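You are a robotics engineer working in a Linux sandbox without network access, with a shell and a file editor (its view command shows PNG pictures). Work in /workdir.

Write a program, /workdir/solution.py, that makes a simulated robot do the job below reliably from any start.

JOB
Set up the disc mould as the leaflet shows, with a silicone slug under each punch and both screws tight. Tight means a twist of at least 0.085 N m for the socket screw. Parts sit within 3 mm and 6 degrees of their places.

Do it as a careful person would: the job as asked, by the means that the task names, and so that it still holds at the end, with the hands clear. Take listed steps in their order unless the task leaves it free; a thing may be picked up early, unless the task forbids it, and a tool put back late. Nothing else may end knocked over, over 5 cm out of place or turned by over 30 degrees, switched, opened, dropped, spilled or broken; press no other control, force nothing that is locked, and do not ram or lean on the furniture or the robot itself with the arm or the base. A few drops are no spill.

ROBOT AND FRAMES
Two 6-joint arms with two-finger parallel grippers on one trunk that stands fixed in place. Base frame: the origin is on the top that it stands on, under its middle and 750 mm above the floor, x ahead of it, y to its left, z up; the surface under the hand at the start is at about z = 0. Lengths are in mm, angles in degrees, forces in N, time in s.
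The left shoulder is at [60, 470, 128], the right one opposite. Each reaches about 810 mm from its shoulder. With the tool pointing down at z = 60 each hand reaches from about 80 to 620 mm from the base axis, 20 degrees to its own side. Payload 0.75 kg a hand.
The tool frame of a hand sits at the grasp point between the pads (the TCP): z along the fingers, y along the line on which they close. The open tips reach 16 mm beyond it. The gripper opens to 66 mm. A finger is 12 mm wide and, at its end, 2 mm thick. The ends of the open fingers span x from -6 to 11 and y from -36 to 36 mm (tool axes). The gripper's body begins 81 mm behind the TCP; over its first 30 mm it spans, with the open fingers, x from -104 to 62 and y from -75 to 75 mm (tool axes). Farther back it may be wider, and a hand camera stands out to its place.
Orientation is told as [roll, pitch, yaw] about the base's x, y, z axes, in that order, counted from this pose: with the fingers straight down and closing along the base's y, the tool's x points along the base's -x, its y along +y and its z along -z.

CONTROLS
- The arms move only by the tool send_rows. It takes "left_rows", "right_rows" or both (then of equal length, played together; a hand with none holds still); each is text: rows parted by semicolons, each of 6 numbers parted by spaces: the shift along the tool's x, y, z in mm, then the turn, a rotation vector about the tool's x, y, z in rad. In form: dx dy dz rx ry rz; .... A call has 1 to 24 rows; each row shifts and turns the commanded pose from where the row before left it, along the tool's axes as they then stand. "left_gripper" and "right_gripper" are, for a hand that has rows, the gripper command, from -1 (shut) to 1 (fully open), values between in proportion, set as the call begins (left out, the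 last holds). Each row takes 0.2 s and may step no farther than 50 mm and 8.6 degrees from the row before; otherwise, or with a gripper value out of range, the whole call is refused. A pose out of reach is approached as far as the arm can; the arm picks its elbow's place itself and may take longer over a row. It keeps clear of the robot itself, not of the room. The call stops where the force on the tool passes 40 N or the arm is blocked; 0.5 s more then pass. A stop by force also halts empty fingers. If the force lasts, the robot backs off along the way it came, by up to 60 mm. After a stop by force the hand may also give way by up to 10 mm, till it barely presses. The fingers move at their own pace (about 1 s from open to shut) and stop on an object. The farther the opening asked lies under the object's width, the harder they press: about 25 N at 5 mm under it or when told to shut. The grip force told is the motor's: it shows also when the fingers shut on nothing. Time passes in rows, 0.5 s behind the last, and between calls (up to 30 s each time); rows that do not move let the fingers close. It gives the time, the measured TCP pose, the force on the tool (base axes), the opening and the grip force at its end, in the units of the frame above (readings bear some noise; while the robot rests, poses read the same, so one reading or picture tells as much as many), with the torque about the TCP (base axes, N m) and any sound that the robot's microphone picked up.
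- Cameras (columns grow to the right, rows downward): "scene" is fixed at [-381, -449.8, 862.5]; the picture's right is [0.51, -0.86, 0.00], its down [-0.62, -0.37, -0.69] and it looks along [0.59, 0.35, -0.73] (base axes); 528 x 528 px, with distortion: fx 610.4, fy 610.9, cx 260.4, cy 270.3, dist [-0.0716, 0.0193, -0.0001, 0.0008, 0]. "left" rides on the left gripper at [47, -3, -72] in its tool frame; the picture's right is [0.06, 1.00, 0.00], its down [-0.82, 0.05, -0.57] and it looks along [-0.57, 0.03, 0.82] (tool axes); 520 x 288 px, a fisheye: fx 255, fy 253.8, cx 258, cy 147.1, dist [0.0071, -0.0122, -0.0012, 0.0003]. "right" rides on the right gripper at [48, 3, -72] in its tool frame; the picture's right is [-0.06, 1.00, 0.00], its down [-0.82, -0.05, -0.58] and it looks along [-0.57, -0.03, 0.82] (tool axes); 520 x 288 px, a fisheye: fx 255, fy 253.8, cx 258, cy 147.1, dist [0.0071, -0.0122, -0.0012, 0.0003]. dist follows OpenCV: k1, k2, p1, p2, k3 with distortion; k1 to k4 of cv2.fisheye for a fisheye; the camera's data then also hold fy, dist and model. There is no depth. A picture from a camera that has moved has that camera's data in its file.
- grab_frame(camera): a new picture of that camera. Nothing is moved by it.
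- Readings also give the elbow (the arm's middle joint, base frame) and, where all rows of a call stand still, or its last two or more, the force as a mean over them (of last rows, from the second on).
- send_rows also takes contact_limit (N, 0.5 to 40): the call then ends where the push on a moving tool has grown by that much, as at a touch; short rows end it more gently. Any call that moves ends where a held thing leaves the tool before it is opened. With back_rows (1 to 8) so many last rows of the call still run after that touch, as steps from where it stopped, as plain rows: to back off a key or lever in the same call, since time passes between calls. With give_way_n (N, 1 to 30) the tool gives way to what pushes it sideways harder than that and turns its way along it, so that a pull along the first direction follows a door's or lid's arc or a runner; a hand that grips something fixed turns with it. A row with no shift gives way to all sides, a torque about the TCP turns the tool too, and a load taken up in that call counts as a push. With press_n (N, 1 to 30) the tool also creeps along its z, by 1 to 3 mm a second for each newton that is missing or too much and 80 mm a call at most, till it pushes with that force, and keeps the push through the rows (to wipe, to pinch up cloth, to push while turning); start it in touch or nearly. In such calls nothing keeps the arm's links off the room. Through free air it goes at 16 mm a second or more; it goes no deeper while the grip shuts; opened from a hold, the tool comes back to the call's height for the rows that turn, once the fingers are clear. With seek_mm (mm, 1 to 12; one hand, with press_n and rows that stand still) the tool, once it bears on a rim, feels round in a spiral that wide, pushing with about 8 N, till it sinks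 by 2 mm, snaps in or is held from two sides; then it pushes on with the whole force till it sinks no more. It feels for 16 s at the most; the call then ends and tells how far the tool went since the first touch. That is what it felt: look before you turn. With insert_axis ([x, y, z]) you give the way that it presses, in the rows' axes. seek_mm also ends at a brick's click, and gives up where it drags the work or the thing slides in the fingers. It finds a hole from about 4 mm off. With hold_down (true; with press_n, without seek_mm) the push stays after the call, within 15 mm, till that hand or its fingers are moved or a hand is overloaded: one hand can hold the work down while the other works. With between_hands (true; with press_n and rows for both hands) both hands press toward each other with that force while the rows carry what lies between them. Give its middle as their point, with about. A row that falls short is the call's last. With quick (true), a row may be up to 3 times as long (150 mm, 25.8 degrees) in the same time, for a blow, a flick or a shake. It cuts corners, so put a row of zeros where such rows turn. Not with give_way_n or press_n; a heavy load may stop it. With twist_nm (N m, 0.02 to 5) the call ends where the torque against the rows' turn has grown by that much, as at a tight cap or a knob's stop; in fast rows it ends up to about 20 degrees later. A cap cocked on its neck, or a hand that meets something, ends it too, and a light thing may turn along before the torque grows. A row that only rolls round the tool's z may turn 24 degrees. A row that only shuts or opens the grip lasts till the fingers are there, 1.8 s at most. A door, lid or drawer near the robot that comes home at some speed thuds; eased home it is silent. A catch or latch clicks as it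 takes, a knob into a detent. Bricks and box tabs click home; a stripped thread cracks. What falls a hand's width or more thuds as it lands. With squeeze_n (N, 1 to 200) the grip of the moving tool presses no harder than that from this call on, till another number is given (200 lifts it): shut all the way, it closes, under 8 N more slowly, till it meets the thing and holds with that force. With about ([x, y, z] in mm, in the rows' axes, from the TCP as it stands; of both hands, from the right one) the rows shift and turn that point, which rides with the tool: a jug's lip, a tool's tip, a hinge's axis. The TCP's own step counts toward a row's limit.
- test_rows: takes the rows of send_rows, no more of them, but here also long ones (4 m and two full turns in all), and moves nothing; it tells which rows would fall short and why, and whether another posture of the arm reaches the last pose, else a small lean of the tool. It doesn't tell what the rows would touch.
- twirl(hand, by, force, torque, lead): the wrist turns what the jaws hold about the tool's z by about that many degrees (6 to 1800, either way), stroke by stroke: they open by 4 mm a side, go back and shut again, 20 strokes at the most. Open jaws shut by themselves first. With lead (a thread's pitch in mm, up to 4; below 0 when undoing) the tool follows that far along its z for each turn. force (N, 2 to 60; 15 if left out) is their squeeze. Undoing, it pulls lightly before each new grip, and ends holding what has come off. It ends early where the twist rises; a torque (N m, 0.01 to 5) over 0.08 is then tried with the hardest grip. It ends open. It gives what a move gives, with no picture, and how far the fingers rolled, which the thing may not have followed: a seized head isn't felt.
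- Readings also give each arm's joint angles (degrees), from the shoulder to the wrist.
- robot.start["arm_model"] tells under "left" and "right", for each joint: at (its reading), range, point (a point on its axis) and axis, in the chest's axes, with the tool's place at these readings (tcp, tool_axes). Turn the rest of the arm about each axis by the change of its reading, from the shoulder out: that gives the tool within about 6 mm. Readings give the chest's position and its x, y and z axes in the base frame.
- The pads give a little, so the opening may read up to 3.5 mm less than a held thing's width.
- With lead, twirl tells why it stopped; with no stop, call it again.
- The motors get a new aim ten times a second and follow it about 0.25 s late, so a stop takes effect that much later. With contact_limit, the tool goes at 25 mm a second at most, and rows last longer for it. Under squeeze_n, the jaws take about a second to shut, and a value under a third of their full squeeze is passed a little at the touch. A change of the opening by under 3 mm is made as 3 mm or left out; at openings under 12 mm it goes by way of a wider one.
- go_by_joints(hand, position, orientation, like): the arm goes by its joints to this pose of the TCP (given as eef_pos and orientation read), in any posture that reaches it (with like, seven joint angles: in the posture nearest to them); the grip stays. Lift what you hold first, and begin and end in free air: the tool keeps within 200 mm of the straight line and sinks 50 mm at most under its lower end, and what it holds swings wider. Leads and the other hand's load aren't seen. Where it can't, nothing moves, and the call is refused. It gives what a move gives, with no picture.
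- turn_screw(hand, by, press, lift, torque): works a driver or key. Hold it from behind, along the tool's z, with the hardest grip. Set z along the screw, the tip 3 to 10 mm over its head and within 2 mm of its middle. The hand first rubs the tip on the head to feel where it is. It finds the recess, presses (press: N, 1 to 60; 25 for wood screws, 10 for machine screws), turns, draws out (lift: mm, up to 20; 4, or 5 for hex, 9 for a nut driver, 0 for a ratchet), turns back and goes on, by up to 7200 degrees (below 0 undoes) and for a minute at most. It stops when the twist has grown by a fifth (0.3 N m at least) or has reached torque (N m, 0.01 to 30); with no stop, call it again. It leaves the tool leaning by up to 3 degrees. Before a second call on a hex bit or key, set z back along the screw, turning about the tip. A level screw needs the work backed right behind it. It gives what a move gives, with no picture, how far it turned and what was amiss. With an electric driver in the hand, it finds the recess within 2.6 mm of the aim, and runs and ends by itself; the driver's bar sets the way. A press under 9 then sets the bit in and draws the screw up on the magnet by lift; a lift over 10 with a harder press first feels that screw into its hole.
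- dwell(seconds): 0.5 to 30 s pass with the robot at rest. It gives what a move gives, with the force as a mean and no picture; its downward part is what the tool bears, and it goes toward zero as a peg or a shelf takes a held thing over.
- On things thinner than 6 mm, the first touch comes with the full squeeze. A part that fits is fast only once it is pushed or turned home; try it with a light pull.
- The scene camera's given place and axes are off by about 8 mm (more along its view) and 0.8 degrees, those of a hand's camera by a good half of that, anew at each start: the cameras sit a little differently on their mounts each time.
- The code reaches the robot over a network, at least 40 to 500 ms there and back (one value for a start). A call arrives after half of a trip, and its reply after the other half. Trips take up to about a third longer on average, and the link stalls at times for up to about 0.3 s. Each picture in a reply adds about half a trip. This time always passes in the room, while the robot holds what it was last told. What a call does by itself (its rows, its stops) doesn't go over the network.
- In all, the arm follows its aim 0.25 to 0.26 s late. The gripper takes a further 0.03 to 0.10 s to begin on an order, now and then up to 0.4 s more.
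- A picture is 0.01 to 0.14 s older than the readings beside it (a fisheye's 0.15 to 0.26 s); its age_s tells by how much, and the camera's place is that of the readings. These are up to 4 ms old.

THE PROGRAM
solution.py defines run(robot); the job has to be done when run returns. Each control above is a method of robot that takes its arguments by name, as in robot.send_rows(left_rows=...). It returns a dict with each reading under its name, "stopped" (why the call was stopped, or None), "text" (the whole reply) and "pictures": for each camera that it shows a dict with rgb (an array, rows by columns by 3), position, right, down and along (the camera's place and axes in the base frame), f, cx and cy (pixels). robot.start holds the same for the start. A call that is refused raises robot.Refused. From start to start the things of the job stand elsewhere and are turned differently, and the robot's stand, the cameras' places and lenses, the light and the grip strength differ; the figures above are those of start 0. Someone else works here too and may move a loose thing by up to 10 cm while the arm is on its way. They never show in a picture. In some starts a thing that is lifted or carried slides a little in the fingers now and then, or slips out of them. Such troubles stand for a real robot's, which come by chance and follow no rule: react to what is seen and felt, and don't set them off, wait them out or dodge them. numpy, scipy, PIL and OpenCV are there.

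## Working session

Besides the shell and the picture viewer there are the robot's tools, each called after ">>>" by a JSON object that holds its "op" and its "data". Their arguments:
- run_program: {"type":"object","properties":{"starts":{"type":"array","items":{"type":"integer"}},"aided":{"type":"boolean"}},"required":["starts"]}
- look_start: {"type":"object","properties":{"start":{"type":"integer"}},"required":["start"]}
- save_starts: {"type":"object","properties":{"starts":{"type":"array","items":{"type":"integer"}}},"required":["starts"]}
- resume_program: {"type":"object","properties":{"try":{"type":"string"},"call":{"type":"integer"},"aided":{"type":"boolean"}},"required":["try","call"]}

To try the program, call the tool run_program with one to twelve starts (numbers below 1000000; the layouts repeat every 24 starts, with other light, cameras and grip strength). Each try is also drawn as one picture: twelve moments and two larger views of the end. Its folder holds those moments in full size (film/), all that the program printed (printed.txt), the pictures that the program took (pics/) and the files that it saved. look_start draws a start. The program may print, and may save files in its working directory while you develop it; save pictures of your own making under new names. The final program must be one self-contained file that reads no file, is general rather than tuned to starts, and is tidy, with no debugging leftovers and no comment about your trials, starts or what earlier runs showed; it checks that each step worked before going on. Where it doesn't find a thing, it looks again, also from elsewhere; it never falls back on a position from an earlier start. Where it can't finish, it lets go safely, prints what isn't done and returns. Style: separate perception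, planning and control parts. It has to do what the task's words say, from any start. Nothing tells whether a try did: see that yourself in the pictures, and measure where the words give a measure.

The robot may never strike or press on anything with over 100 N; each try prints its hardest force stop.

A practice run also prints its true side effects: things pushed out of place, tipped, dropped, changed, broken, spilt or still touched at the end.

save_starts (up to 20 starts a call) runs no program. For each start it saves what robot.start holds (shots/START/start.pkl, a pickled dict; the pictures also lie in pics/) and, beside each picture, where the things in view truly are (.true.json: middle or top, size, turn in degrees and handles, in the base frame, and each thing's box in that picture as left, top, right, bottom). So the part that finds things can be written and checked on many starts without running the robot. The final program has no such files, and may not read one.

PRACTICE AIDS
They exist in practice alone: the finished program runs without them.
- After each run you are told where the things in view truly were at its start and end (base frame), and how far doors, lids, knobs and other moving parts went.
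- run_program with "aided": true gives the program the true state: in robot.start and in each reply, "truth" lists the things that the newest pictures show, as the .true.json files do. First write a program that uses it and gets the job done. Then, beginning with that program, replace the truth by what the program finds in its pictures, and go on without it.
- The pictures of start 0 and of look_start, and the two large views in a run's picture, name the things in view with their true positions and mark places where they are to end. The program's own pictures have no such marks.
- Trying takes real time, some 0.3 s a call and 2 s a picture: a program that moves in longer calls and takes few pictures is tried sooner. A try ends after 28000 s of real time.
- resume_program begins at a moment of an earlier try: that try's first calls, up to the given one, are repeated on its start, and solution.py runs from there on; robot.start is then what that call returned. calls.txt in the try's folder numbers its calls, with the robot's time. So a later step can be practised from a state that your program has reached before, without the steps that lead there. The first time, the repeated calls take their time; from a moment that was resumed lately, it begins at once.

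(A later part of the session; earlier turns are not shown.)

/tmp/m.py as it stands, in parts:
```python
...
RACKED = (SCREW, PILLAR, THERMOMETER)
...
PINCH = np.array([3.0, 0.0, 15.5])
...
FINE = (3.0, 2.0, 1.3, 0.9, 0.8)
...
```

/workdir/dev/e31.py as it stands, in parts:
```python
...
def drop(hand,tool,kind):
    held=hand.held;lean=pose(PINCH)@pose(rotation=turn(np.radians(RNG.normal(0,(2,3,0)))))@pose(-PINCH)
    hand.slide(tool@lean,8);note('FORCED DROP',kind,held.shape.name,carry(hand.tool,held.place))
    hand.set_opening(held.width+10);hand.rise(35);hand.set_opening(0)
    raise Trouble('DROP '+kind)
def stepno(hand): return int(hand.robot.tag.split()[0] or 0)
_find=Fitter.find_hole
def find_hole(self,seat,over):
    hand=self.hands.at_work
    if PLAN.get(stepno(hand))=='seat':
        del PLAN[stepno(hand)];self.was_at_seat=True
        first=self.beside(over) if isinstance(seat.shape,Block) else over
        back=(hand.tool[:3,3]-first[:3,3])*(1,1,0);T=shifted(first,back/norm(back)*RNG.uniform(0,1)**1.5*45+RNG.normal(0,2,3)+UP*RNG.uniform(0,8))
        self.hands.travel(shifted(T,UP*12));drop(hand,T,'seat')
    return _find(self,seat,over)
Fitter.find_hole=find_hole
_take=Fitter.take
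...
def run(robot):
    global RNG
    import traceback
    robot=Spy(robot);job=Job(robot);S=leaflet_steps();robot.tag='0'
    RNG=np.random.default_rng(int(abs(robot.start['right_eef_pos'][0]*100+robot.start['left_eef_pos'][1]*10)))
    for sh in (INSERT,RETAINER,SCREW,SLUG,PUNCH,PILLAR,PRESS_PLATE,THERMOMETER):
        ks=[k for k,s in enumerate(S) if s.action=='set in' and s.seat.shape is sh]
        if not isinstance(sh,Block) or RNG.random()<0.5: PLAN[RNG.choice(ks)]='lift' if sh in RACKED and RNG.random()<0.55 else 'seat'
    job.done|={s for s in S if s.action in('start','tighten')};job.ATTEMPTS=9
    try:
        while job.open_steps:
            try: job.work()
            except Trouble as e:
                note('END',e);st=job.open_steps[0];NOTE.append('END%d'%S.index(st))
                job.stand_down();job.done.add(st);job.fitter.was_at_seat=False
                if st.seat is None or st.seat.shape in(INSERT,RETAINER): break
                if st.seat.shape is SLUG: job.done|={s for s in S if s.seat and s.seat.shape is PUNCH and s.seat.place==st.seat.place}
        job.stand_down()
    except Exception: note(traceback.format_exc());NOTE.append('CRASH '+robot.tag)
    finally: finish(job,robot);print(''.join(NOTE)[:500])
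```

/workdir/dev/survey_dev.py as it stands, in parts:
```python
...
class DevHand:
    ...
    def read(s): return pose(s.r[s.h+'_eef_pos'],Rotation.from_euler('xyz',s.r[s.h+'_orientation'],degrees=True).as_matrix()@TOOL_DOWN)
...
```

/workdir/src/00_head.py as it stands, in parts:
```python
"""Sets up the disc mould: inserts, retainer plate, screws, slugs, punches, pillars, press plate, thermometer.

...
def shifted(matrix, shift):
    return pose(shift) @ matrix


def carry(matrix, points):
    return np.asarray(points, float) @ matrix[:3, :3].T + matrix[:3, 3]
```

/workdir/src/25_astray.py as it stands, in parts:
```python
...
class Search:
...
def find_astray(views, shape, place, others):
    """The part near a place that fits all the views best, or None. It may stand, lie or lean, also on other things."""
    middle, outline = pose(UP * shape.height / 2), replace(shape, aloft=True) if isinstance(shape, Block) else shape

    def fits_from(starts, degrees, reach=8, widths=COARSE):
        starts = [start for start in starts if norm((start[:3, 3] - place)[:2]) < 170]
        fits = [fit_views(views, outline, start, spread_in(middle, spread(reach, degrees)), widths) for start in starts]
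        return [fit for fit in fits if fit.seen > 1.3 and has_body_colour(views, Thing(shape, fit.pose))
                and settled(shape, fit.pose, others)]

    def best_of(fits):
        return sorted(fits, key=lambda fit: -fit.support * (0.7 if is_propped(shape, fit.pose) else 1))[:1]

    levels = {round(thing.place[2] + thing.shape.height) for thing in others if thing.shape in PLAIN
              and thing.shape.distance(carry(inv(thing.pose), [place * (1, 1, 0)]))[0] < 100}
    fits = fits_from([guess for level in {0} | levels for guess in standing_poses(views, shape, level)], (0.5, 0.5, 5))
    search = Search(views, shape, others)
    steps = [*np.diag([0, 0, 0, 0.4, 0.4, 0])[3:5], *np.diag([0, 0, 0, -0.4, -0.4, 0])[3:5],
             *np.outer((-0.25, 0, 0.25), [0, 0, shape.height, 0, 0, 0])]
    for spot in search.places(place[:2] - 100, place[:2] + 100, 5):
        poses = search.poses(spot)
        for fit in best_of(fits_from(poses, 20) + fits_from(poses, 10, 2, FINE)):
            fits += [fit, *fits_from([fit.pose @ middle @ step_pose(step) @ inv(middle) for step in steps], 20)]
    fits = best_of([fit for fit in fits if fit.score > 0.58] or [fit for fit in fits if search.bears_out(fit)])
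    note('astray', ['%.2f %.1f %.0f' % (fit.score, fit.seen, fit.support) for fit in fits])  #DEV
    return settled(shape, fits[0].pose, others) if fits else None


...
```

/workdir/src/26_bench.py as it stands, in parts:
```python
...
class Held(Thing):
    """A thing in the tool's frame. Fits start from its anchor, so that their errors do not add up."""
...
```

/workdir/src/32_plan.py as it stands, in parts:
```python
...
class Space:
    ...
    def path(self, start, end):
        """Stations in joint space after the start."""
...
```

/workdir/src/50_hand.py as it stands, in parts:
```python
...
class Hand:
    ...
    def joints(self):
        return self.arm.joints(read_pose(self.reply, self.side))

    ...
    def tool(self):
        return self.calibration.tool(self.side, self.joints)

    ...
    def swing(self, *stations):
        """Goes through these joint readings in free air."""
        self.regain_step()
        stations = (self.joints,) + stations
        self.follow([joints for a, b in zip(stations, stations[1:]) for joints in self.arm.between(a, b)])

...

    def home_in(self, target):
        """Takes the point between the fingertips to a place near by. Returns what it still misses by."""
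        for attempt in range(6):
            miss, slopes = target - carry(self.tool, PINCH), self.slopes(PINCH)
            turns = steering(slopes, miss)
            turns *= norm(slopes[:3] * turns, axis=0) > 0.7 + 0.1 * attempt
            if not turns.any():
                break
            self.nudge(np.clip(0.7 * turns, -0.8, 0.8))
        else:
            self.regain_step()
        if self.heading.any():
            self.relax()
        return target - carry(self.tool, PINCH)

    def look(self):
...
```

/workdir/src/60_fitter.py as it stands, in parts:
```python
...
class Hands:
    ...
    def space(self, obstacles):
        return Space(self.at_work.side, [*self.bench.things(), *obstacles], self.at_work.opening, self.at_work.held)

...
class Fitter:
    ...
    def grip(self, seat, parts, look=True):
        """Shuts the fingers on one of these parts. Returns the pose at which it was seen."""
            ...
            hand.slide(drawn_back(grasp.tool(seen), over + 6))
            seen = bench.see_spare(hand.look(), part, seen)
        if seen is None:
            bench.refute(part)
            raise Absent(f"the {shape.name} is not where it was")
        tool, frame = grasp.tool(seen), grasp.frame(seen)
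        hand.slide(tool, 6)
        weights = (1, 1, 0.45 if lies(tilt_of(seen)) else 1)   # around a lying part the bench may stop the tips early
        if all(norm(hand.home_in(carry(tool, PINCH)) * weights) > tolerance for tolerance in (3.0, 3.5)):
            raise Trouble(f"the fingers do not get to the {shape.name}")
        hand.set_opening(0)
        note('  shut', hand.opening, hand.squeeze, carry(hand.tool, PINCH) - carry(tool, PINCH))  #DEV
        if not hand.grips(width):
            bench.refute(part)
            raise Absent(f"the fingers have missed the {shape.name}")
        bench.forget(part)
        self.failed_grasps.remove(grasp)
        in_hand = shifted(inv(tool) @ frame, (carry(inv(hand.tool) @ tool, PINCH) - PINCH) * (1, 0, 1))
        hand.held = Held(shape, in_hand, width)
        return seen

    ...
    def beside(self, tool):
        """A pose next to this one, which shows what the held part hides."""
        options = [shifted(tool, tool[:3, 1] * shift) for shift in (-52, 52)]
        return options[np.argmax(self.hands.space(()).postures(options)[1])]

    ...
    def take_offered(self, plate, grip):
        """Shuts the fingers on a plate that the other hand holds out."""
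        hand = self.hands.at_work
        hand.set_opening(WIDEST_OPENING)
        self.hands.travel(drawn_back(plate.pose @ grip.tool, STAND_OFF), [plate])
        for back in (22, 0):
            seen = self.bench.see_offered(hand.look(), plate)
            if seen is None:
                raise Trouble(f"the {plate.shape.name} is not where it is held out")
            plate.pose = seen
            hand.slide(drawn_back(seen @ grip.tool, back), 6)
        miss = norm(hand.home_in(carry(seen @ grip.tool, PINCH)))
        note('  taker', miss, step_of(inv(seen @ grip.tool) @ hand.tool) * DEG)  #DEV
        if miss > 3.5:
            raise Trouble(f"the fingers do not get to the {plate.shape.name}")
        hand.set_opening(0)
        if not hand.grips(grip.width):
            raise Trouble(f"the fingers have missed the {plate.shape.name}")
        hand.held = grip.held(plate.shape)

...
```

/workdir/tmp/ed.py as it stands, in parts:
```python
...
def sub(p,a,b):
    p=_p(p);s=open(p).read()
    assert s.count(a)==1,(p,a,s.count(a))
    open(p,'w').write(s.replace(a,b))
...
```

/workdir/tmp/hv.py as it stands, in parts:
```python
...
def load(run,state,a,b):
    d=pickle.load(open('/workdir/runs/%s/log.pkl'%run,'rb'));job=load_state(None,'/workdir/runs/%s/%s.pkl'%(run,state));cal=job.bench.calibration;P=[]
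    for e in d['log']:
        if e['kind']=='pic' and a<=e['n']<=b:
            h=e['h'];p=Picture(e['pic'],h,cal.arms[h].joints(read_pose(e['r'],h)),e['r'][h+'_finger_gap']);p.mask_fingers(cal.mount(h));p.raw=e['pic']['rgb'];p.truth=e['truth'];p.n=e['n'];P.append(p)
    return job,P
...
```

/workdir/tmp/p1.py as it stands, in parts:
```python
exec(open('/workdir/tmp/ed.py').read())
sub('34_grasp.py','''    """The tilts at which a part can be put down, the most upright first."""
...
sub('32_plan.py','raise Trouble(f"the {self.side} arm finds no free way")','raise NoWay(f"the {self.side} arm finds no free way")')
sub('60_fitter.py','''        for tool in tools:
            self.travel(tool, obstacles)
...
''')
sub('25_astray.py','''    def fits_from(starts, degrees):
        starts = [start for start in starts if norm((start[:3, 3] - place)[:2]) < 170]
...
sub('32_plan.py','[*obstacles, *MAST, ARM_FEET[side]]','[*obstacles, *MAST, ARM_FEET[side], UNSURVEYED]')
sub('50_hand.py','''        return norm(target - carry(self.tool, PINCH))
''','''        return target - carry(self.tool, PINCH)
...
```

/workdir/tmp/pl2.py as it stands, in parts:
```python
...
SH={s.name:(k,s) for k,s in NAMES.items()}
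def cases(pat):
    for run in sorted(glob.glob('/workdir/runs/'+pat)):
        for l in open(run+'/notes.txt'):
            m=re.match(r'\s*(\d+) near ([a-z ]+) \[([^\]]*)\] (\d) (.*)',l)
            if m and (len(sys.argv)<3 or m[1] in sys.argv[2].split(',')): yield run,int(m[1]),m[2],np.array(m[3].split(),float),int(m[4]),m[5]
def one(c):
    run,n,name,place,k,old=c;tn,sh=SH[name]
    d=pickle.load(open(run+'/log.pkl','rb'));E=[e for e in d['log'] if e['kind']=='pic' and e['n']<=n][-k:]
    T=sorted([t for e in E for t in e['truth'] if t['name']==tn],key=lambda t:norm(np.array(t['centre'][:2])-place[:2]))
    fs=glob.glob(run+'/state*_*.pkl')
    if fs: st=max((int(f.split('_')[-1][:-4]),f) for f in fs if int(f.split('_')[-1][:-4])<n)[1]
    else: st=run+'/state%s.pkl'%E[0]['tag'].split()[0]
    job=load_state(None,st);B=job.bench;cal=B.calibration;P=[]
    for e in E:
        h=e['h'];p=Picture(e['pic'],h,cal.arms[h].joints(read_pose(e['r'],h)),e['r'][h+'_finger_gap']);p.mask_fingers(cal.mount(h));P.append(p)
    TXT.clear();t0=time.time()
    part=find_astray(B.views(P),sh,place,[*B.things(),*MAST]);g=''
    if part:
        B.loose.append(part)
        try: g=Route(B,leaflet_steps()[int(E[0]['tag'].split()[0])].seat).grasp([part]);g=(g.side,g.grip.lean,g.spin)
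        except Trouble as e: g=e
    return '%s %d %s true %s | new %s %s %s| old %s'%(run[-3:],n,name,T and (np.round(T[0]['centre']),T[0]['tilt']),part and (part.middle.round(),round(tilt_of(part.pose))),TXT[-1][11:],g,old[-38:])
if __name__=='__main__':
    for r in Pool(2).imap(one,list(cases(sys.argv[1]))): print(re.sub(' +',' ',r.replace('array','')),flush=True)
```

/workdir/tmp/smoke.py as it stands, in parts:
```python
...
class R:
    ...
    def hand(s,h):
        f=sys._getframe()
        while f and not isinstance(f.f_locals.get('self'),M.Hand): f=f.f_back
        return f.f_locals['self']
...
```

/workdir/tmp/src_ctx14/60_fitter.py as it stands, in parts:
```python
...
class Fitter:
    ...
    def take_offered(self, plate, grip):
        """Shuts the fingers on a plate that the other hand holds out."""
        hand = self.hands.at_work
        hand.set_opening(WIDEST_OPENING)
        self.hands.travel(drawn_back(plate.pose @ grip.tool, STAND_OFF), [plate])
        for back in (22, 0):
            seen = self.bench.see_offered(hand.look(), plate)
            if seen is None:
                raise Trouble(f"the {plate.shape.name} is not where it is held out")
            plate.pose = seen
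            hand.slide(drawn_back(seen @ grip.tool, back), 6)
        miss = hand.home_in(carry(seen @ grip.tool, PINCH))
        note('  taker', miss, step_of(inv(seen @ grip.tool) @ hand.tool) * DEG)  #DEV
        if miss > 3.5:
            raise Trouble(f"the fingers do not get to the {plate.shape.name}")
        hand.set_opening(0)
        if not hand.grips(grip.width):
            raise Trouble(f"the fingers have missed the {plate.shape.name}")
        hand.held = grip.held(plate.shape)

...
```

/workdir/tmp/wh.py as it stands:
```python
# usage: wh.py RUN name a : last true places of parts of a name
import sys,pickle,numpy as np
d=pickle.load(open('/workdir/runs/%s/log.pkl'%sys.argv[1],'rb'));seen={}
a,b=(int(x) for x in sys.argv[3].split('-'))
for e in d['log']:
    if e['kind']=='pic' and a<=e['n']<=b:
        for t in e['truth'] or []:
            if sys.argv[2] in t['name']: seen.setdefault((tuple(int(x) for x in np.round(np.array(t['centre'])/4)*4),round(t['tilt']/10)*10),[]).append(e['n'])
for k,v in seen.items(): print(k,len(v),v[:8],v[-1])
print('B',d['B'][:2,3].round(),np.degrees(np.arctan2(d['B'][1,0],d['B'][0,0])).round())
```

```bash
cd /workdir; cat > tmp/p2.py <<'E'
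exec(open('/workdir/tmp/ed.py').read())
sub('50_hand.py','''        return target - carry(self.tool, PINCH)
''','''        return norm((target - carry(self.tool, PINCH)) * weights)
''')
sub('50_hand.py','''    def home_in(self, target):
        """Takes the point between the fingertips to a place near by. Returns what it still misses by."""''','''    def home_in(self, target, weights=1.0):
        """Takes the point between the fingertips to a place near by. Returns what it still misses by, so weighted."""''')
sub('60_fitter.py','norm(hand.home_in(carry(tool, PINCH)) * weights)','hand.home_in(carry(tool, PINCH), weights)')
sub('60_fitter.py','miss = norm(hand.home_in(carry(seen @ grip.tool, PINCH)))','miss = hand.home_in(carry(seen @ grip.tool, PINCH))')
sub('60_fitter.py','''        in_hand = shifted(inv(tool) @ frame, (carry(inv(hand.tool) @ tool, PINCH) - PINCH) * (1, 0, 1))
        hand.held = Held(shape, in_hand, width)
''','''        miss = (carry(tool, PINCH) - carry(hand.tool, PINCH)) * weights @ hand.tool[:3, :3]
        hand.held = Held(shape, shifted(inv(tool) @ frame, miss * (1, 0, 1)), width)
''')
E
python tmp/p2.py; ./build.sh dev/e20.py; python tmp/smoke.py 037_start54 220 2>&1 | tail -3 | cut -c1-200
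cat > tmp/pl3.py <<'E'
# re-runs find_astray on logged 'near' calls: all with a true stray near by that were missed, and some others
exec(open('/workdir/tmp/pl2.py').read().split("if __name__")[0])
def stray(c):
    run,n,name,place,k,old=c;tn,sh=SH[name]
    if run not in D: D.clear();D[run]=pickle.load(open(run+'/log.pkl','rb'))
    E=[e for e in D[run]['log'] if e['kind']=='pic' and e['n']<=n][-k:]
    HOME={'insert':30,'screw':40,'slug':36,'punch':55,'pillar':50,'thermometer':34}
    return any(np.abs(np.array(t['centre'][:2])-place[:2]).max()<100 and (t['tilt']>15 or t['centre'][2]>HOME.get(name,0)+6) for e in E for t in e['truth'] if t['name']==tn)
D={}
C=[c for c in cases(sys.argv[1]) if c[2] not in('pillar','retainer plate','press plate')];S=[stray(c) for c in C];D.clear()
A=[c for c,s in zip(C,S) if s and c[5]=='None'];Bc=[c for c,s in zip(C,S) if s and c[5]!='None'];F=[c for c,s in zip(C,S) if not s]
print(len(A),len(Bc),len(F),flush=True)
for r in Pool(2).imap(one,A[::max(1,len(A)//16)]+Bc[::max(1,len(Bc)//8)]+F[::max(1,len(F)//14)]): print(re.sub(' +',' ',r.replace('array','')),flush=True)
E
(timeout 1500 python tmp/pl3.py '049_*' > tmp/pl3.out 2>&1 &) ; sleep 400; cat tmp/pl3.out | cut -c1-200
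```

```text
3275 solution.py
 153 == set in the insert at (-48.0, 0.0) 
 187 == set in the retainer plate at (-12.0, 0.0) 
calls 221 65 s
17 47 178
124 520 screw true (([157., 35., 44.]), 83) | new None [] | old None
125 492 slug true (([213., -71., 53.]), 53) | new (([214., -70., 53.]), 59) ['0.73 3.6 55'] ('right', -8, 168)| old None
125 720 slug true (([212., -72., 53.]), 32) | new None [] | old None
126 525 screw true (([ 341., -202., 30.]), 80) | new (([ 342., -204., 30.]), 83) ['0.63 3.5 45'] ('right', -96, 168)| old None
126 571 screw true (([ 341., -202., 30.]), 80) | new (([ 342., -204., 30.]), 83) ['0.62 3.6 44'] ('right', -96, 168)| old None
126 678 screw true (([ 341., -202., 30.]), 80) | new (([ 342., -204., 30.]), 83) ['0.63 3.6 45'] ('right', -96, 168)| old None
127 185 insert true (([138., -67., 39.]), 62) | new (([142., -67., 39.]), 59) ['0.57 3.9 80'] ('left', -32, 168)| old None
129 443 screw true (([206., -21., 53.]), 0) | new (([202., -22., 52.]), 0) ['0.74 3.1 50'] ('right', 0, 45)| old None
129 493 screw true (([206., -21., 53.]), 0) | new None [] | old None
129 958 screw true (([207., -21., 53.]), 0) | new None [] | old None
129 971 screw true (([207., -21., 53.]), 0) | new (([203., -22., 52.]), 0) ['0.69 2.7 36'] ('right', 0, 60)| old None
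129 1139 screw true (([207., -21., 53.]), 0) | new None [] | old None
129 1205 screw true (([207., -21., 53.]), 0) | new None [] | old None
129 1373 screw true (([207., -21., 53.]), 0) | new (([203., -22., 52.]), 0) ['0.71 2.7 39'] ('right', 0, 60)| old None
129 1474 screw true (([207., -21., 53.]), 0) | new None [] | old None
135 643 slug true (([115., 13., 53.]), 44) | new (([108., 13., 52.]), 41) ['0.77 4.0 72'] ('right', -8, 180)| old None
135 787 slug true (([115., 13., 53.]), 44) | new None [] | old None
124 168 insert true (([193., -31., 41.]), 44) | new (([197., -32., 41.]), 43) ['0.64 3.9 145'] ('left', 24, 330)| old (([195.29, -34.05, 41.15]), 135)
125 370 screw true (([ 292., -148., 30.]), 83) | new (([ 294., -147., 31.]), 83) ['0.72 3.8 76'] ('right', -48, 156)| old rray([ 293.58, -147.17, 30.68]), 83)
126 1999 thermometer true (([ 49., -138., 10.]), 72) | new (([ 52., -140., 10.]), 73) ['0.62 4.0 83'] ('right', -40, 192)| old rray([ 51.56, -140.05, 9.8 ]), 73)
128 2334 thermometer true (([169., -78., 22.]), 24) | new (([168., -77., 22.]), 22) ['0.77 4.0 122'] ('right', 32, 345)| old (([168.12, -77.24, 21.72]), 22)
130 1103 slug true (([166., -15., 51.]), 87) | new (([168., -15., 50.]), 0) ['0.65 2.7 29'] ('right', 0, 75)| old (([167.73, -14.56, 50.26]), 0)
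130 2236 thermometer true (([ 184., -203., 24.]), 180) | new (([ 185., -203., 23.]), 180) ['0.75 3.0 120'] ('right', -128, 15)| old ray([ 184.9 , -202.56, 23.25]), 180)
131 1880 thermometer true (([ 198., -153., 51.]), 17) | new None [] | old rray([ 200.7 , -154.54, 50.52]), 17)
```

```bash
cd /workdir; sleep 200; tail -n +26 tmp/pl3.out | cut -c1-200; pgrep -f pl3.py | wc -l; grep -n "^1880" -B1 runs/049_start131/notes.txt | cut -c1-200; sed -n '/^1850/,/^1900/p' runs/049_start131/notes.txt | head -0; python tmp/wh.py 049_start131 thermo 1800-2000
```

```text
132 2780 thermometer true (([ 40., -163., 10.]), 72) | new (([ 38., -163., 10.]), 73) ['0.67 4.0 103'] ('right', -32, 180)| old rray([ 37.72, -163.19, 9.8 ]), 73)
134 249 insert true (([176., 23., 41.]), 35) | new (([179., 23., 41.]), 34) ['0.69 3.8 177'] ('left', 0, 315)| old (([178.54, 23.46, 41.18]), 34)
135 1302 slug true (([111., -8., 36.]), 0) | new (([111., 11., 52.]), 0) ['0.59 3.3 25'] ('right', 0, 90)| old (([111.08, 10.57, 52.05]), 0)
124 585 screw true (([157., 35., 44.]), 83) | new None [] | old None
125 584 slug true (([213., -71., 53.]), 53) | new None [] | old None
126 773 screw true (([119., 32., 39.]), 0) | new None [] | old None
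127 227 insert true (([14., 95., 20.]), 0) | new None [] | old None
128 898 slug true (([163., 76., 36.]), 0) | new None [] | old None
129 686 screw true (([207., -21., 53.]), 0) | new None [] | old None
129 1076 screw true (([207., -21., 53.]), 0) | new None [] | old None
129 1847 punch true [] | new (([ 238., -139., 13.]), 180) ['0.73 4.0 145'] ('right', -136, 150)| old ray([ 238.05, -139.19, 13.35]), 180)
4
927-1867 suspects thermometer [[213.0, -148.0, 39.0], [314.0, -248.0, 27.0], [325.0, -293.0, 27.0], [182.0, -166.0, 15.0], [333.0, -351.0, 27.0], [98.0, 73.0, 19.0], [42.0, -33.0, 13.0], [-113.0, -105
928:1880 astray ['0.59 3.1 44']
929:1880 near thermometer [ 182. -166.   15.] 4 (array([ 200.7 , -154.54,   50.52]), 17)
930:1880  take thermometer right 16 345 29.2 47.2 look [ 202.34 -161.25   28.32] 17
((200, -152, 52), 20) 27 [1802, 1805, 1808, 1811, 1814, 1817, 1820, 1823] 1886
((200, -152, 92), 20) 1 [1894] 1894
((200, -152, 80), 0) 1 [1897] 1897
((200, -152, 60), 0) 1 [1899] 1899
((200, -152, 32), 0) 1 [1922] 1922
B [203. -66.] -91.0
```

```bash
cd /workdir; pkill -f pl3.py; cat > tmp/p3.py <<'E'
exec(open('/workdir/tmp/ed.py').read())
sub('25_astray.py','best_of(fits_from(poses, 20) + fits_from(poses, 10, 2, FINE)):','best_of(fits_from(poses, 20)) + best_of(fits_from(poses, 10, 2, FINE)):')
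E
python tmp/p3.py; python - <<'E'
s=open('/workdir/dev/e31.py').read()
s=s.replace("""    return _find(self,seat,over)
""","""    if PLAN.get(stepno(hand))=='carry':
        del PLAN[stepno(hand)];self.was_at_seat=True
        first=self.beside(over) if isinstance(seat.shape,Block) else over;a=hand.arm.joints(hand.tool)
        b=self.hands.space(()).path(a,hand.arm.joints(first))[0];T=hand.arm.tool(a+(b-a)*RNG.uniform(0.1,0.85))
        hand.swing(hand.calibration.joints(hand.side,T));drop(hand,hand.tool,'carry')
    return _find(self,seat,over)
""")
s=s.replace("'lift' if sh in RACKED and RNG.random()<0.55 else 'seat'","str(RNG.choice(['lift','carry','seat'],p=[.4,.45,.15]))").replace("job.ATTEMPTS=9","job.ATTEMPTS=12")
s=s.replace("if not isinstance(sh,Block) or RNG.random()<0.5:","if RNG.random()<0.8:")
open('/workdir/dev/e32.py','w').write(s)
E
./build.sh dev/e32.py; python tmp/pl2.py 049_start131 1880
```

```text
3310 solution.py
131 1880 thermometer true (([ 198., -153., 51.]), 17) | new (([ 201., -154., 50.]), 17) ['0.59 3.1 44'] ('right', 16, 345)| old rray([ 200.7 , -154.54, 50.52]), 17)
```

>>> {"op": "run_program", "data": {"starts": [136,137,138,139,140,141,142,143,144,145,146,147], "aided": true}}

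```text
start 136: the program ran to its end; ended at 1675 s after 1159 calls; force stops 0; side effects: none; picture: runs/050_start136/film.png
truly, at the start (base frame, mm): mould bolster middle [209.0, 2.0, 14.0], turned -79.0 degrees; cavity insert middle [9.0, 98.0, 20.0], turned -102.0 degrees; silicone slug middle [197.0, -195.0, 6.0], turned -104.0 degrees; brass punch middle [29.0, -103.0, 14.0], turned -80.0 degrees; cavity insert middle [39.0, 185.0, 20.0], turned -119.0 degrees; silicone slug middle [189.0, -234.0, 6.0], turned -118.0 degrees; brass punch middle [127.0, -169.0, 14.0], turned -84.0 degrees; cavity insert middle [142.0, 330.0, 20.0], turned -78.0 degrees; silicone slug middle [240.0, -178.0, 6.0], turned -81.0 degrees; brass punch middle [137.0, -336.0, 14.0], turned -61.0 degrees; retainer plate middle [116.0, 159.0, 6.0], turned -89.0 degrees; press plate middle [283.0, 240.0, 6.0], turned -121.0 degrees; guide pillar middle [298.0, -167.0, 44.0], turned -90.0 degrees; guide pillar middle [298.0, -217.0, 44.0], turned -90.0 degrees; stem thermometer middle [298.0, -275.0, 28.0], turned -90.0 degrees; socket screw middle [298.0, -77.0, 26.0], turned -90.0 degrees
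truly, at the end (base frame, mm): mould bolster middle [210.0, 2.0, 14.0], turned -79.0 degrees; retainer plate middle [207.0, 14.0, 34.0], turned -80.0 degrees; press plate middle [208.0, 15.0, 74.0], turned -79.0 degrees; guide pillar middle [207.0, -55.0, 50.0], turned -64.0 degrees; guide pillar middle [208.0, 83.0, 50.0], turned -57.0 degrees; stem thermometer middle [226.0, -85.0, 34.0], turned -35.0 degrees; pin holder middle [298.0, -177.0, 13.0], turned -90.0 degrees; key rest middle [57.0, -249.0, 8.0], turned -64.0 degrees; hex key middle [48.0, -231.0, 19.0], turned -64.0 degrees; stock carton middle [547.0, 461.0, 50.0], turned -93.0 degrees; leaflet middle [495.0, 54.0, 133.0], turned -81.0 degrees
 3:carry. 4:carry.. 5:carry. 12:lift 16:carry. 17:carry.

start 137: the program ran to its end; ended at 2235 s after 1398 calls; force stops 0; side effects: none; picture: runs/050_start137/film.png
truly, at the start (base frame, mm): mould bolster middle [179.0, -46.0, 14.0], turned -68.0 degrees; cavity insert middle [77.0, 105.0, 20.0], turned -96.0 degrees; silicone slug middle [180.0, -187.0, 6.0], turned -82.0 degrees; brass punch middle [72.0, -250.0, 14.0], turned -91.0 degrees; cavity insert middle [18.0, 143.0, 20.0], turned -76.0 degrees; silicone slug middle [115.0, -242.0, 6.0], turned -63.0 degrees; cavity insert middle [12.0, 262.0, 20.0], turned -111.0 degrees; silicone slug middle [109.0, -301.0, 6.0], turned -113.0 degrees; brass punch middle [155.0, -287.0, 14.0], turned -88.0 degrees; retainer plate middle [168.0, 206.0, 6.0], turned -109.0 degrees; press plate middle [276.0, 190.0, 6.0], turned -92.0 degrees; guide pillar middle [285.0, -285.0, 44.0], turned -96.0 degrees; guide pillar middle [279.0, -334.0, 44.0], turned -96.0 degrees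; stem thermometer middle [273.0, -392.0, 28.0], turned -96.0 degrees; socket screw middle [294.0, -195.0, 26.0], turned -96.0 degrees; socket screw middle [290.0, -237.0, 26.0], turned -96.0 degrees
truly, at the end (base frame, mm): mould bolster middle [179.0, -46.0, 14.0], turned -68.0 degrees; retainer plate middle [175.0, -34.0, 34.0], turned -68.0 degrees; press plate middle [174.0, -36.0, 74.0], turned -68.0 degrees; guide pillar middle [161.0, 33.0, 50.0], turned -60.0 degrees; guide pillar middle [188.0, -103.0, 50.0], turned -33.0 degrees; stem thermometer middle [212.0, -128.0, 34.0], turned -28.0 degrees; socket screw middle [137.0, 23.0, 39.0], turned -61.0 degrees; pin holder middle [284.0, -295.0, 13.0], turned -96.0 degrees; key rest middle [3.0, -286.0, 8.0], turned -71.0 degrees; stock carton middle [547.0, 411.0, 50.0], turned -93.0 degrees; hex key middle [-4.0, -267.0, 19.0], turned -71.0 degrees; leaflet middle [475.0, -88.0, 133.0], turned -80.0 degrees
 4:carry. 5:carry... 12:carry.... 16:lift 18:carry. 19:carry.

start 138: the program ran to its end; ended at 3388 s after 1951 calls; force stops 0; side effects: none; picture: runs/050_start138/film.png
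truly, at the start (base frame, mm): mould bolster middle [164.0, 2.0, 14.0], turned -77.0 degrees; cavity insert middle [53.0, 135.0, 20.0], turned -109.0 degrees; silicone slug middle [137.0, -148.0, 6.0], turned -93.0 degrees; brass punch middle [78.0, -52.0, 14.0], turned -99.0 degrees; cavity insert middle [0.0, 231.0, 20.0], turned -119.0 degrees; silicone slug middle [137.0, -195.0, 6.0], turned -120.0 degrees; brass punch middle [43.0, -217.0, 14.0], turned -94.0 degrees; cavity insert middle [-57.0, 239.0, 20.0], turned -94.0 degrees; silicone slug middle [179.0, -324.0, 6.0], turned -98.0 degrees; brass punch middle [79.0, -314.0, 14.0], turned -93.0 degrees; retainer plate middle [80.0, 268.0, 6.0], turned -95.0 degrees; press plate middle [211.0, 266.0, 6.0], turned -106.0 degrees; guide pillar middle [243.0, -263.0, 44.0], turned -92.0 degrees; guide pillar middle [241.0, -313.0, 44.0], turned -92.0 degrees; stem thermometer middle [240.0, -371.0, 28.0], turned -92.0 degrees; socket screw middle [246.0, -173.0, 26.0], turned -92.0 degrees
truly, at the end (base frame, mm): mould bolster middle [164.0, 2.0, 14.0], turned -77.0 degrees; retainer plate middle [162.0, 14.0, 34.0], turned -77.0 degrees; press plate middle [162.0, 13.0, 74.0], turned -77.0 degrees; guide pillar middle [159.0, 82.0, 50.0], turned -75.0 degrees; guide pillar middle [165.0, -56.0, 50.0], turned -22.0 degrees; stem thermometer middle [184.0, -83.0, 34.0], turned -178.0 degrees; pin holder middle [242.0, -274.0, 13.0], turned -92.0 degrees; leaflet middle [410.0, 132.0, 133.0], turned -92.0 degrees; stock carton middle [497.0, 461.0, 50.0], turned -93.0 degrees; key rest middle [-38.0, -199.0, 8.0], turned -108.0 degrees; hex key middle [-31.0, -180.0, 19.0], turned -108.0 degrees
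 3:carry. 4:carry. 5:lift 12:carry. 14:lift 18:lift......... 20:carry.

start 139: the program ran to its end; ended at 2618 s after 1915 calls; force stops 0; side effects: none; picture: runs/050_start139/film.png
truly, at the start (base frame, mm): mould bolster middle [161.0, -43.0, 14.0], turned -74.0 degrees; cavity insert middle [-3.0, 111.0, 20.0], turned -126.0 degrees; silicone slug middle [271.0, -154.0, 6.0], turned -58.0 degrees; brass punch middle [136.0, -179.0, 14.0], turned -110.0 degrees; cavity insert middle [64.0, 136.0, 20.0], turned -81.0 degrees; silicone slug middle [186.0, -173.0, 6.0], turned -92.0 degrees; brass punch middle [74.0, -285.0, 14.0], turned -57.0 degrees; cavity insert middle [71.0, 256.0, 20.0], turned -117.0 degrees; silicone slug middle [152.0, -359.0, 6.0], turned -108.0 degrees; brass punch middle [77.0, -342.0, 14.0], turned -74.0 degrees; retainer plate middle [160.0, 186.0, 6.0], turned -72.0 degrees; press plate middle [349.0, 59.0, 6.0], turned -90.0 degrees; guide pillar middle [285.0, -323.0, 44.0], turned -78.0 degrees; guide pillar middle [296.0, -372.0, 44.0], turned -78.0 degrees; stem thermometer middle [307.0, -429.0, 28.0], turned -78.0 degrees; socket screw middle [267.0, -235.0, 26.0], turned -78.0 degrees
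truly, at the end (base frame, mm): mould bolster middle [162.0, -43.0, 14.0], turned -74.0 degrees; brass punch middle [255.0, -164.0, 14.0], turned -108.0 degrees; retainer plate middle [159.0, -31.0, 34.0], turned -74.0 degrees; press plate middle [158.0, -31.0, 74.0], turned -74.0 degrees; guide pillar middle [153.0, 38.0, 50.0], turned -27.0 degrees; guide pillar middle [164.0, -100.0, 50.0], turned -30.0 degrees; stem thermometer middle [186.0, -126.0, 34.0], turned 81.0 degrees; pin holder middle [287.0, -333.0, 13.0], turned -78.0 degrees; stock carton middle [547.0, 411.0, 50.0], turned -93.0 degrees; key rest middle [10.0, -185.0, 8.0], turned -112.0 degrees; hex key middle [17.0, -166.0, 19.0], turned -112.0 degrees; leaflet middle [498.0, 46.0, 133.0], turned -93.0 degrees
 1:lift 4:carry. 7:lift 13:seat 16:carry........END16 17:carry. 19:carry. 20:carry.

start 140: the program ran to its end; ended at 1734 s after 1217 calls; force stops 0; side effects: none; picture: runs/050_start140/film.png
truly, at the start (base frame, mm): mould bolster middle [191.0, -20.0, 14.0], turned -66.0 degrees; cavity insert middle [27.0, 81.0, 20.0], turned -69.0 degrees; silicone slug middle [149.0, -156.0, 6.0], turned -124.0 degrees; brass punch middle [119.0, -217.0, 14.0], turned -94.0 degrees; cavity insert middle [-2.0, 184.0, 20.0], turned -114.0 degrees; silicone slug middle [169.0, -264.0, 6.0], turned -96.0 degrees; brass punch middle [45.0, -286.0, 14.0], turned -78.0 degrees; cavity insert middle [-21.0, 240.0, 20.0], turned -87.0 degrees; silicone slug middle [173.0, -360.0, 6.0], turned -59.0 degrees; brass punch middle [90.0, -263.0, 14.0], turned -97.0 degrees; retainer plate middle [131.0, 230.0, 6.0], turned -86.0 degrees; press plate middle [280.0, 207.0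, 6.0], turned -80.0 degrees; guide pillar middle [281.0, -308.0, 44.0], turned -102.0 degrees; guide pillar middle [271.0, -356.0, 44.0], turned -102.0 degrees; stem thermometer middle [259.0, -413.0, 28.0], turned -102.0 degrees; socket screw middle [300.0, -220.0, 26.0], turned -102.0 degrees
truly, at the end (base frame, mm): mould bolster middle [191.0, -20.0, 14.0], turned -66.0 degrees; retainer plate middle [186.0, -9.0, 34.0], turned -66.0 degrees; press plate middle [186.0, -9.0, 74.0], turned -66.0 degrees; guide pillar middle [202.0, -76.0, 50.0], turned -126.0 degrees; guide pillar middle [170.0, 59.0, 50.0], turned -46.0 degrees; stem thermometer middle [227.0, -100.0, 34.0], turned -108.0 degrees; pin holder middle [280.0, -317.0, 13.0], turned -103.0 degrees; leaflet middle [464.0, -118.0, 133.0], turned -89.0 degrees; key rest middle [38.0, -194.0, 8.0], turned -65.0 degrees; hex key middle [30.0, -175.0, 19.0], turned -65.0 degrees
 3:lift 7:lift 11:carry. 14:lift 17:lift 19:carry. 20:carry.

start 141: the program ran to its end; ended at 2079 s after 968 calls; force stops 0; side effects: none; picture: runs/050_start141/film.png
truly, at the start (base frame, mm): mould bolster middle [165.0, 15.0, 14.0], turned -63.0 degrees; cavity insert middle [53.0, 69.0, 20.0], turned -68.0 degrees; silicone slug middle [330.0, -107.0, 6.0], turned -63.0 degrees; brass punch middle [29.0, -80.0, 14.0], turned -53.0 degrees; cavity insert middle [40.0, 211.0, 20.0], turned -66.0 degrees; silicone slug middle [161.0, -269.0, 6.0], turned -105.0 degrees; brass punch middle [35.0, -182.0, 14.0], turned -65.0 degrees; cavity insert middle [-7.0, 318.0, 20.0], turned -53.0 degrees; silicone slug middle [183.0, -158.0, 6.0], turned -58.0 degrees; brass punch middle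 [94.0, -175.0, 14.0], turned -114.0 degrees; retainer plate middle [152.0, 227.0, 6.0], turned -85.0 degrees; press plate middle [256.0, 264.0, 6.0], turned -80.0 degrees; guide pillar middle [295.0, -255.0, 44.0], turned -104.0 degrees; guide pillar middle [282.0, -304.0, 44.0], turned -104.0 degrees; stem thermometer middle [268.0, -360.0, 28.0], turned -104.0 degrees; socket screw middle [317.0, -168.0, 26.0], turned -104.0 degrees
truly, at the end (base frame, mm): mould bolster middle [165.0, 15.0, 14.0], turned -63.0 degrees; cavity insert middle [160.0, 26.0, 30.0], turned -55.0 degrees; silicone slug middle [330.0, -107.0, 6.0], turned -63.0 degrees; brass punch middle [29.0, -80.0, 14.0], turned -53.0 degrees; cavity insert middle [144.0, 59.0, 30.0], turned -111.0 degrees; silicone slug middle [161.0, -269.0, 6.0], turned -105.0 degrees; brass punch middle [35.0, -182.0, 14.0], turned -65.0 degrees; cavity insert middle [176.0, -6.0, 30.0], turned -9.0 degrees; silicone slug middle [183.0, -158.0, 6.0], turned -58.0 degrees; brass punch middle [94.0, -175.0, 14.0], turned -114.0 degrees; retainer plate middle [160.0, 27.0, 34.0], turned -64.0 degrees; press plate middle [256.0, 264.0, 6.0], turned -80.0 degrees; guide pillar middle [295.0, -255.0, 44.0], turned -104.0 degrees; guide pillar middle [282.0, -304.0, 44.0], turned -104.0 degrees; stem thermometer middle [268.0, -360.0, 28.0], turned -104.0 degrees; socket screw middle [346.0, -107.0, 4.0], turned -48.0 degrees
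 1:carry. 4:carry. 7:lift......CRASH 7 set in the screw at (56.0, 13.0)

start 142: the program ran to its end; ended at 2241 s after 1287 calls; force stops 0; side effects: none; picture: runs/050_start142/film.png
truly, at the start (base frame, mm): mould bolster middle [155.0, -55.0, 14.0], turned -115.0 degrees; cavity insert middle [80.0, 103.0, 20.0], turned -56.0 degrees; silicone slug middle [247.0, -195.0, 6.0], turned -78.0 degrees; cavity insert middle [9.0, 187.0, 20.0], turned -114.0 degrees; silicone slug middle [251.0, -295.0, 6.0], turned -52.0 degrees; brass punch middle [146.0, -249.0, 14.0], turned -111.0 degrees; cavity insert middle [13.0, 277.0, 20.0], turned -119.0 degrees; silicone slug middle [195.0, -382.0, 6.0], turned -83.0 degrees; brass punch middle [146.0, -347.0, 14.0], turned -58.0 degrees; retainer plate middle [150.0, 147.0, 6.0], turned -93.0 degrees; press plate middle [315.0, 110.0, 6.0], turned -81.0 degrees; guide pillar middle [320.0, -290.0, 44.0], turned -84.0 degrees; guide pillar middle [325.0, -340.0, 44.0], turned -84.0 degrees; stem thermometer middle [331.0, -398.0, 28.0], turned -84.0 degrees; socket screw middle [312.0, -201.0, 26.0], turned -84.0 degrees; socket screw middle [316.0, -242.0, 26.0], turned -84.0 degrees
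truly, at the end (base frame, mm): mould bolster middle [156.0, -55.0, 14.0], turned -115.0 degrees; cavity insert middle [176.0, -12.0, 30.0], turned -48.0 degrees; cavity insert middle [146.0, -76.0, 30.0], turned -98.0 degrees; cavity insert middle [161.0, -44.0, 30.0], turned -95.0 degrees; retainer plate middle [161.0, -44.0, 34.0], turned -115.0 degrees; press plate middle [161.0, -45.0, 74.0], turned -115.0 degrees; guide pillar middle [201.0, 12.0, 50.0], turned -80.0 degrees; guide pillar middle [120.0, -100.0, 50.0], turned -29.0 degrees; stem thermometer middle [118.0, -133.0, 34.0], turned -35.0 degrees; socket screw middle [144.0, -111.0, 39.0], turned -92.0 degrees; pin holder middle [321.0, -300.0, 13.0], turned -85.0 degrees; key rest middle [29.0, -299.0, 8.0], turned -86.0 degrees; hex key middle [28.0, -279.0, 19.0], turned -86.0 degrees; stock carton middle [547.0, 411.0, 50.0], turned -93.0 degrees; leaflet middle [498.0, 33.0, 133.0], turned -86.0 degrees
 1:lift. 18:lift. 19:carry.

start 143: the program ran to its end; ended at 2743 s after 1613 calls; force stops 0; side effects: none; picture: runs/050_start143/film.png
truly, at the start (base frame, mm): mould bolster middle [208.0, -33.0, 14.0], turned -88.0 degrees; cavity insert middle [18.0, 98.0, 20.0], turned -65.0 degrees; silicone slug middle [159.0, -245.0, 6.0], turned -114.0 degrees; brass punch middle [118.0, -168.0, 14.0], turned -95.0 degrees; cavity insert middle [115.0, 62.0, 20.0], turned -119.0 degrees; silicone slug middle [204.0, -210.0, 6.0], turned -71.0 degrees; brass punch middle [2.0, -283.0, 14.0], turned -109.0 degrees; cavity insert middle [68.0, 301.0, 20.0], turned -85.0 degrees; silicone slug middle [164.0, -367.0, 6.0], turned -69.0 degrees; brass punch middle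 [141.0, -322.0, 14.0], turned -123.0 degrees; retainer plate middle [162.0, 195.0, 6.0], turned -85.0 degrees; press plate middle [303.0, 137.0, 6.0], turned -90.0 degrees; guide pillar middle [272.0, -294.0, 44.0], turned -83.0 degrees; guide pillar middle [278.0, -344.0, 44.0], turned -83.0 degrees; stem thermometer middle [285.0, -401.0, 28.0], turned -83.0 degrees; socket screw middle [262.0, -205.0, 26.0], turned -83.0 degrees
truly, at the end (base frame, mm): mould bolster middle [208.0, -33.0, 14.0], turned -88.0 degrees; cavity insert middle [207.0, 14.0, 30.0], turned -77.0 degrees; cavity insert middle [208.0, -22.0, 30.0], turned -88.0 degrees; cavity insert middle [209.0, -58.0, 30.0], turned -66.0 degrees; retainer plate middle [208.0, -22.0, 34.0], turned -88.0 degrees; press plate middle [208.0, -21.0, 74.0], turned -88.0 degrees; guide pillar middle [219.0, 47.0, 50.0], turned -122.0 degrees; guide pillar middle [197.0, -90.0, 50.0], turned -37.0 degrees; stem thermometer middle [105.0, -98.0, 10.0], turned 129.0 degrees; socket screw middle [223.0, -89.0, 39.0], turned 73.0 degrees; socket screw middle [193.0, 46.0, 39.0], turned -122.0 degrees; pin holder middle [276.0, -303.0, 13.0], turned -84.0 degrees; key rest middle [68.0, -284.0, 8.0], turned -78.0 degrees; hex key middle [63.0, -265.0, 19.0], turned -78.0 degrees; stock carton middle [547.0, 411.0, 50.0], turned -93.0 degrees; leaflet middle [486.0, 38.0, 133.0], turned -101.0 degrees
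 5:lift 11:lift 17:seat. 19:lift 20:seat.......END20

start 144: the program ran to its end; ended at 2888 s after 1732 calls; force stops 0; side effects: none; picture: runs/050_start144/film.png
truly, at the start (base frame, mm): mould bolster middle [206.0, -31.0, 14.0], turned -53.0 degrees; cavity insert middle [71.0, 119.0, 20.0], turned -108.0 degrees; silicone slug middle [161.0, -240.0, 6.0], turned -119.0 degrees; brass punch middle [105.0, -194.0, 14.0], turned -66.0 degrees; cavity insert middle [74.0, 179.0, 20.0], turned -61.0 degrees; silicone slug middle [193.0, -302.0, 6.0], turned -57.0 degrees; brass punch middle [99.0, -280.0, 14.0], turned -79.0 degrees; cavity insert middle [108.0, 298.0, 20.0], turned -103.0 degrees; silicone slug middle [179.0, -339.0, 6.0], turned -87.0 degrees; brass punch middle [178.0, -400.0, 14.0], turned -81.0 degrees; retainer plate middle [176.0, 216.0, 6.0], turned -89.0 degrees; press plate middle [280.0, 218.0, 6.0], turned -115.0 degrees; guide pillar middle [257.0, -312.0, 44.0], turned -88.0 degrees; guide pillar middle [259.0, -362.0, 44.0], turned -88.0 degrees; stem thermometer middle [261.0, -420.0, 28.0], turned -88.0 degrees; socket screw middle [253.0, -223.0, 26.0], turned -88.0 degrees
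truly, at the end (base frame, mm): mould bolster middle [206.0, -31.0, 14.0], turned -53.0 degrees; brass punch middle [178.0, -400.0, 14.0], turned -81.0 degrees; retainer plate middle [198.0, -21.0, 34.0], turned -53.0 degrees; press plate middle [199.0, -21.0, 74.0], turned -53.0 degrees; guide pillar middle [229.0, -84.0, 50.0], turned 12.0 degrees; guide pillar middle [168.0, 41.0, 50.0], turned -64.0 degrees; stem thermometer middle [360.0, -471.0, 15.0], turned -166.0 degrees; socket screw middle [250.0, -68.0, 39.0], turned 171.0 degrees; pin holder middle [257.0, -322.0, 13.0], turned -88.0 degrees; leaflet middle [444.0, -163.0, 133.0], turned -96.0 degrees; key rest middle [30.0, -193.0, 8.0], turned -83.0 degrees; stock carton middle [547.0, 411.0, 50.0], turned -93.0 degrees; hex key middle [28.0, -173.0, 19.0], turned -83.0 degrees
While taking the hands clear: the right arm finds no free way.
While taking the hands clear: the right arm finds no free way.
While taking the hands clear: the right arm finds no free way.
 2:lift.. 7:seat.. 12:carry...........END13 14:carry. 17:carry... 20:carry.....END20

start 145: the program ran to its end; ended at 2314 s after 1384 calls; force stops 0; side effects: none; picture: runs/050_start145/film.png
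truly, at the start (base frame, mm): mould bolster middle [148.0, -19.0, 14.0], turned -93.0 degrees; cavity insert middle [8.0, 84.0, 20.0], turned -85.0 degrees; silicone slug middle [157.0, -190.0, 6.0], turned -99.0 degrees; brass punch middle [65.0, -106.0, 14.0], turned -105.0 degrees; cavity insert middle [-27.0, 186.0, 20.0], turned -94.0 degrees; silicone slug middle [218.0, -118.0, 6.0], turned -94.0 degrees; brass punch middle [92.0, -222.0, 14.0], turned -58.0 degrees; cavity insert middle [72.0, 352.0, 20.0], turned -115.0 degrees; silicone slug middle [146.0, -276.0, 6.0], turned -98.0 degrees; brass punch middle [78.0, -315.0, 14.0], turned -102.0 degrees; retainer plate middle [86.0, 232.0, 6.0], turned -106.0 degrees; press plate middle [195.0, 223.0, 6.0], turned -107.0 degrees; guide pillar middle [221.0, -258.0, 44.0], turned -94.0 degrees; guide pillar middle [217.0, -308.0, 44.0], turned -94.0 degrees; stem thermometer middle [213.0, -366.0, 28.0], turned -94.0 degrees; socket screw middle [224.0, -210.0, 26.0], turned -94.0 degrees
truly, at the end (base frame, mm): mould bolster middle [148.0, -19.0, 14.0], turned -93.0 degrees; retainer plate middle [149.0, -7.0, 34.0], turned -93.0 degrees; press plate middle [148.0, -7.0, 74.0], turned -94.0 degrees; guide pillar middle [165.0, 60.0, 50.0], turned -122.0 degrees; guide pillar middle [335.0, -219.0, 6.0], turned 90.0 degrees; stem thermometer middle [144.0, -107.0, 34.0], turned -99.0 degrees; pin holder middle [220.0, -268.0, 13.0], turned -94.0 degrees; leaflet middle [384.0, 117.0, 133.0], turned -91.0 degrees; stock carton middle [497.0, 461.0, 50.0], turned -93.0 degrees; key rest middle [-10.0, -215.0, 8.0], turned -110.0 degrees; hex key middle [-3.0, -196.0, 19.0], turned -110.0 degrees
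. 1:lift. 5:lift 12:lift 16:seat. 18:carry.....END18 19:lift

start 146: the program ran to its end; ended at 2423 s after 1391 calls; force stops 0; side effects: none; picture: runs/050_start146/film.png
truly, at the start (base frame, mm): mould bolster middle [136.0, -58.0, 14.0], turned -81.0 degrees; cavity insert middle [29.0, 103.0, 20.0], turned -113.0 degrees; silicone slug middle [322.0, -91.0, 6.0], turned -83.0 degrees; brass punch middle [132.0, -233.0, 14.0], turned -115.0 degrees; cavity insert middle [60.0, 173.0, 20.0], turned -102.0 degrees; silicone slug middle [193.0, -267.0, 6.0], turned -107.0 degrees; brass punch middle [151.0, -295.0, 14.0], turned -96.0 degrees; cavity insert middle [3.0, 203.0, 20.0], turned -97.0 degrees; silicone slug middle [178.0, -344.0, 6.0], turned -75.0 degrees; brass punch middle [104.0, -317.0, 14.0], turned -90.0 degrees; retainer plate middle [156.0, 231.0, 6.0], turned -65.0 degrees; press plate middle [285.0, 152.0, 6.0], turned -86.0 degrees; guide pillar middle [296.0, -321.0, 44.0], turned -77.0 degrees; guide pillar middle [308.0, -370.0, 44.0], turned -77.0 degrees; stem thermometer middle [321.0, -426.0, 28.0], turned -77.0 degrees; socket screw middle [275.0, -234.0, 26.0], turned -77.0 degrees
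truly, at the end (base frame, mm): mould bolster middle [136.0, -58.0, 14.0], turned -81.0 degrees; retainer plate middle [134.0, -46.0, 34.0], turned -81.0 degrees; press plate middle [135.0, -45.0, 74.0], turned -81.0 degrees; guide pillar middle [136.0, 23.0, 50.0], turned -67.0 degrees; guide pillar middle [132.0, -115.0, 50.0], turned -24.0 degrees; stem thermometer middle [150.0, -144.0, 34.0], turned 160.0 degrees; socket screw middle [157.0, -111.0, 39.0], turned -117.0 degrees; pin holder middle [299.0, -331.0, 13.0], turned -77.0 degrees; key rest middle [29.0, -247.0, 8.0], turned -57.0 degrees; hex key middle [18.0, -230.0, 19.0], turned -57.0 degrees; stock carton middle [547.0, 411.0, 50.0], turned -93.0 degrees; leaflet middle [495.0, 7.0, 133.0], turned -87.0 degrees
 1:seat.. 4:lift 5:lift 11:carry. 15:carry. 18:carry. 19:carry. 20:lift...

start 147: the program ran to its end; ended at 1830 s after 1129 calls; force stops 3, the hardest at 40 N; side effects: none; picture: runs/050_start147/film.png
truly, at the start (base frame, mm): mould bolster middle [152.0, -58.0, 14.0], turned -79.0 degrees; cavity insert middle [29.0, 114.0, 20.0], turned -80.0 degrees; silicone slug middle [193.0, -191.0, 6.0], turned -109.0 degrees; brass punch middle [22.0, -127.0, 14.0], turned -117.0 degrees; cavity insert middle [4.0, 195.0, 20.0], turned -90.0 degrees; silicone slug middle [167.0, -276.0, 6.0], turned -101.0 degrees; brass punch middle [142.0, -230.0, 14.0], turned -95.0 degrees; cavity insert middle [34.0, 284.0, 20.0], turned -109.0 degrees; silicone slug middle [276.0, -374.0, 6.0], turned -81.0 degrees; brass punch middle [116.0, -322.0, 14.0], turned -86.0 degrees; retainer plate middle [128.0, 193.0, 6.0], turned -105.0 degrees; press plate middle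 [272.0, 227.0, 6.0], turned -119.0 degrees; guide pillar middle [263.0, -197.0, 44.0], turned -98.0 degrees; guide pillar middle [257.0, -247.0, 44.0], turned -98.0 degrees; stem thermometer middle [249.0, -305.0, 28.0], turned -98.0 degrees; socket screw middle [275.0, -108.0, 26.0], turned -98.0 degrees
truly, at the end (base frame, mm): mould bolster middle [152.0, -58.0, 14.0], turned -79.0 degrees; cavity insert middle [143.0, -11.0, 30.0], turned -71.0 degrees; cavity insert middle [157.0, -82.0, 30.0], turned -66.0 degrees; cavity insert middle [150.0, -47.0, 30.0], turned -81.0 degrees; retainer plate middle [150.0, -46.0, 34.0], turned -79.0 degrees; press plate middle [151.0, -47.0, 74.0], turned -79.0 degrees; guide pillar middle [150.0, 23.0, 50.0], turned -86.0 degrees; guide pillar middle [150.0, -116.0, 50.0], turned -71.0 degrees; stem thermometer middle [169.0, -144.0, 34.0], turned -87.0 degrees; socket screw middle [124.0, 18.0, 39.0], turned -67.0 degrees; pin holder middle [262.0, -207.0, 13.0], turned -98.0 degrees; key rest middle [16.0, -295.0, 8.0], turned -103.0 degrees; hex key middle [20.0, -275.0, 19.0], turned -103.0 degrees; stock carton middle [547.0, 411.0, 50.0], turned -93.0 degrees; leaflet middle [481.0, -69.0, 133.0], turned -99.0 degrees
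 3:carry. 7:lift 13:lift. 14:lift.... 19:lift
```

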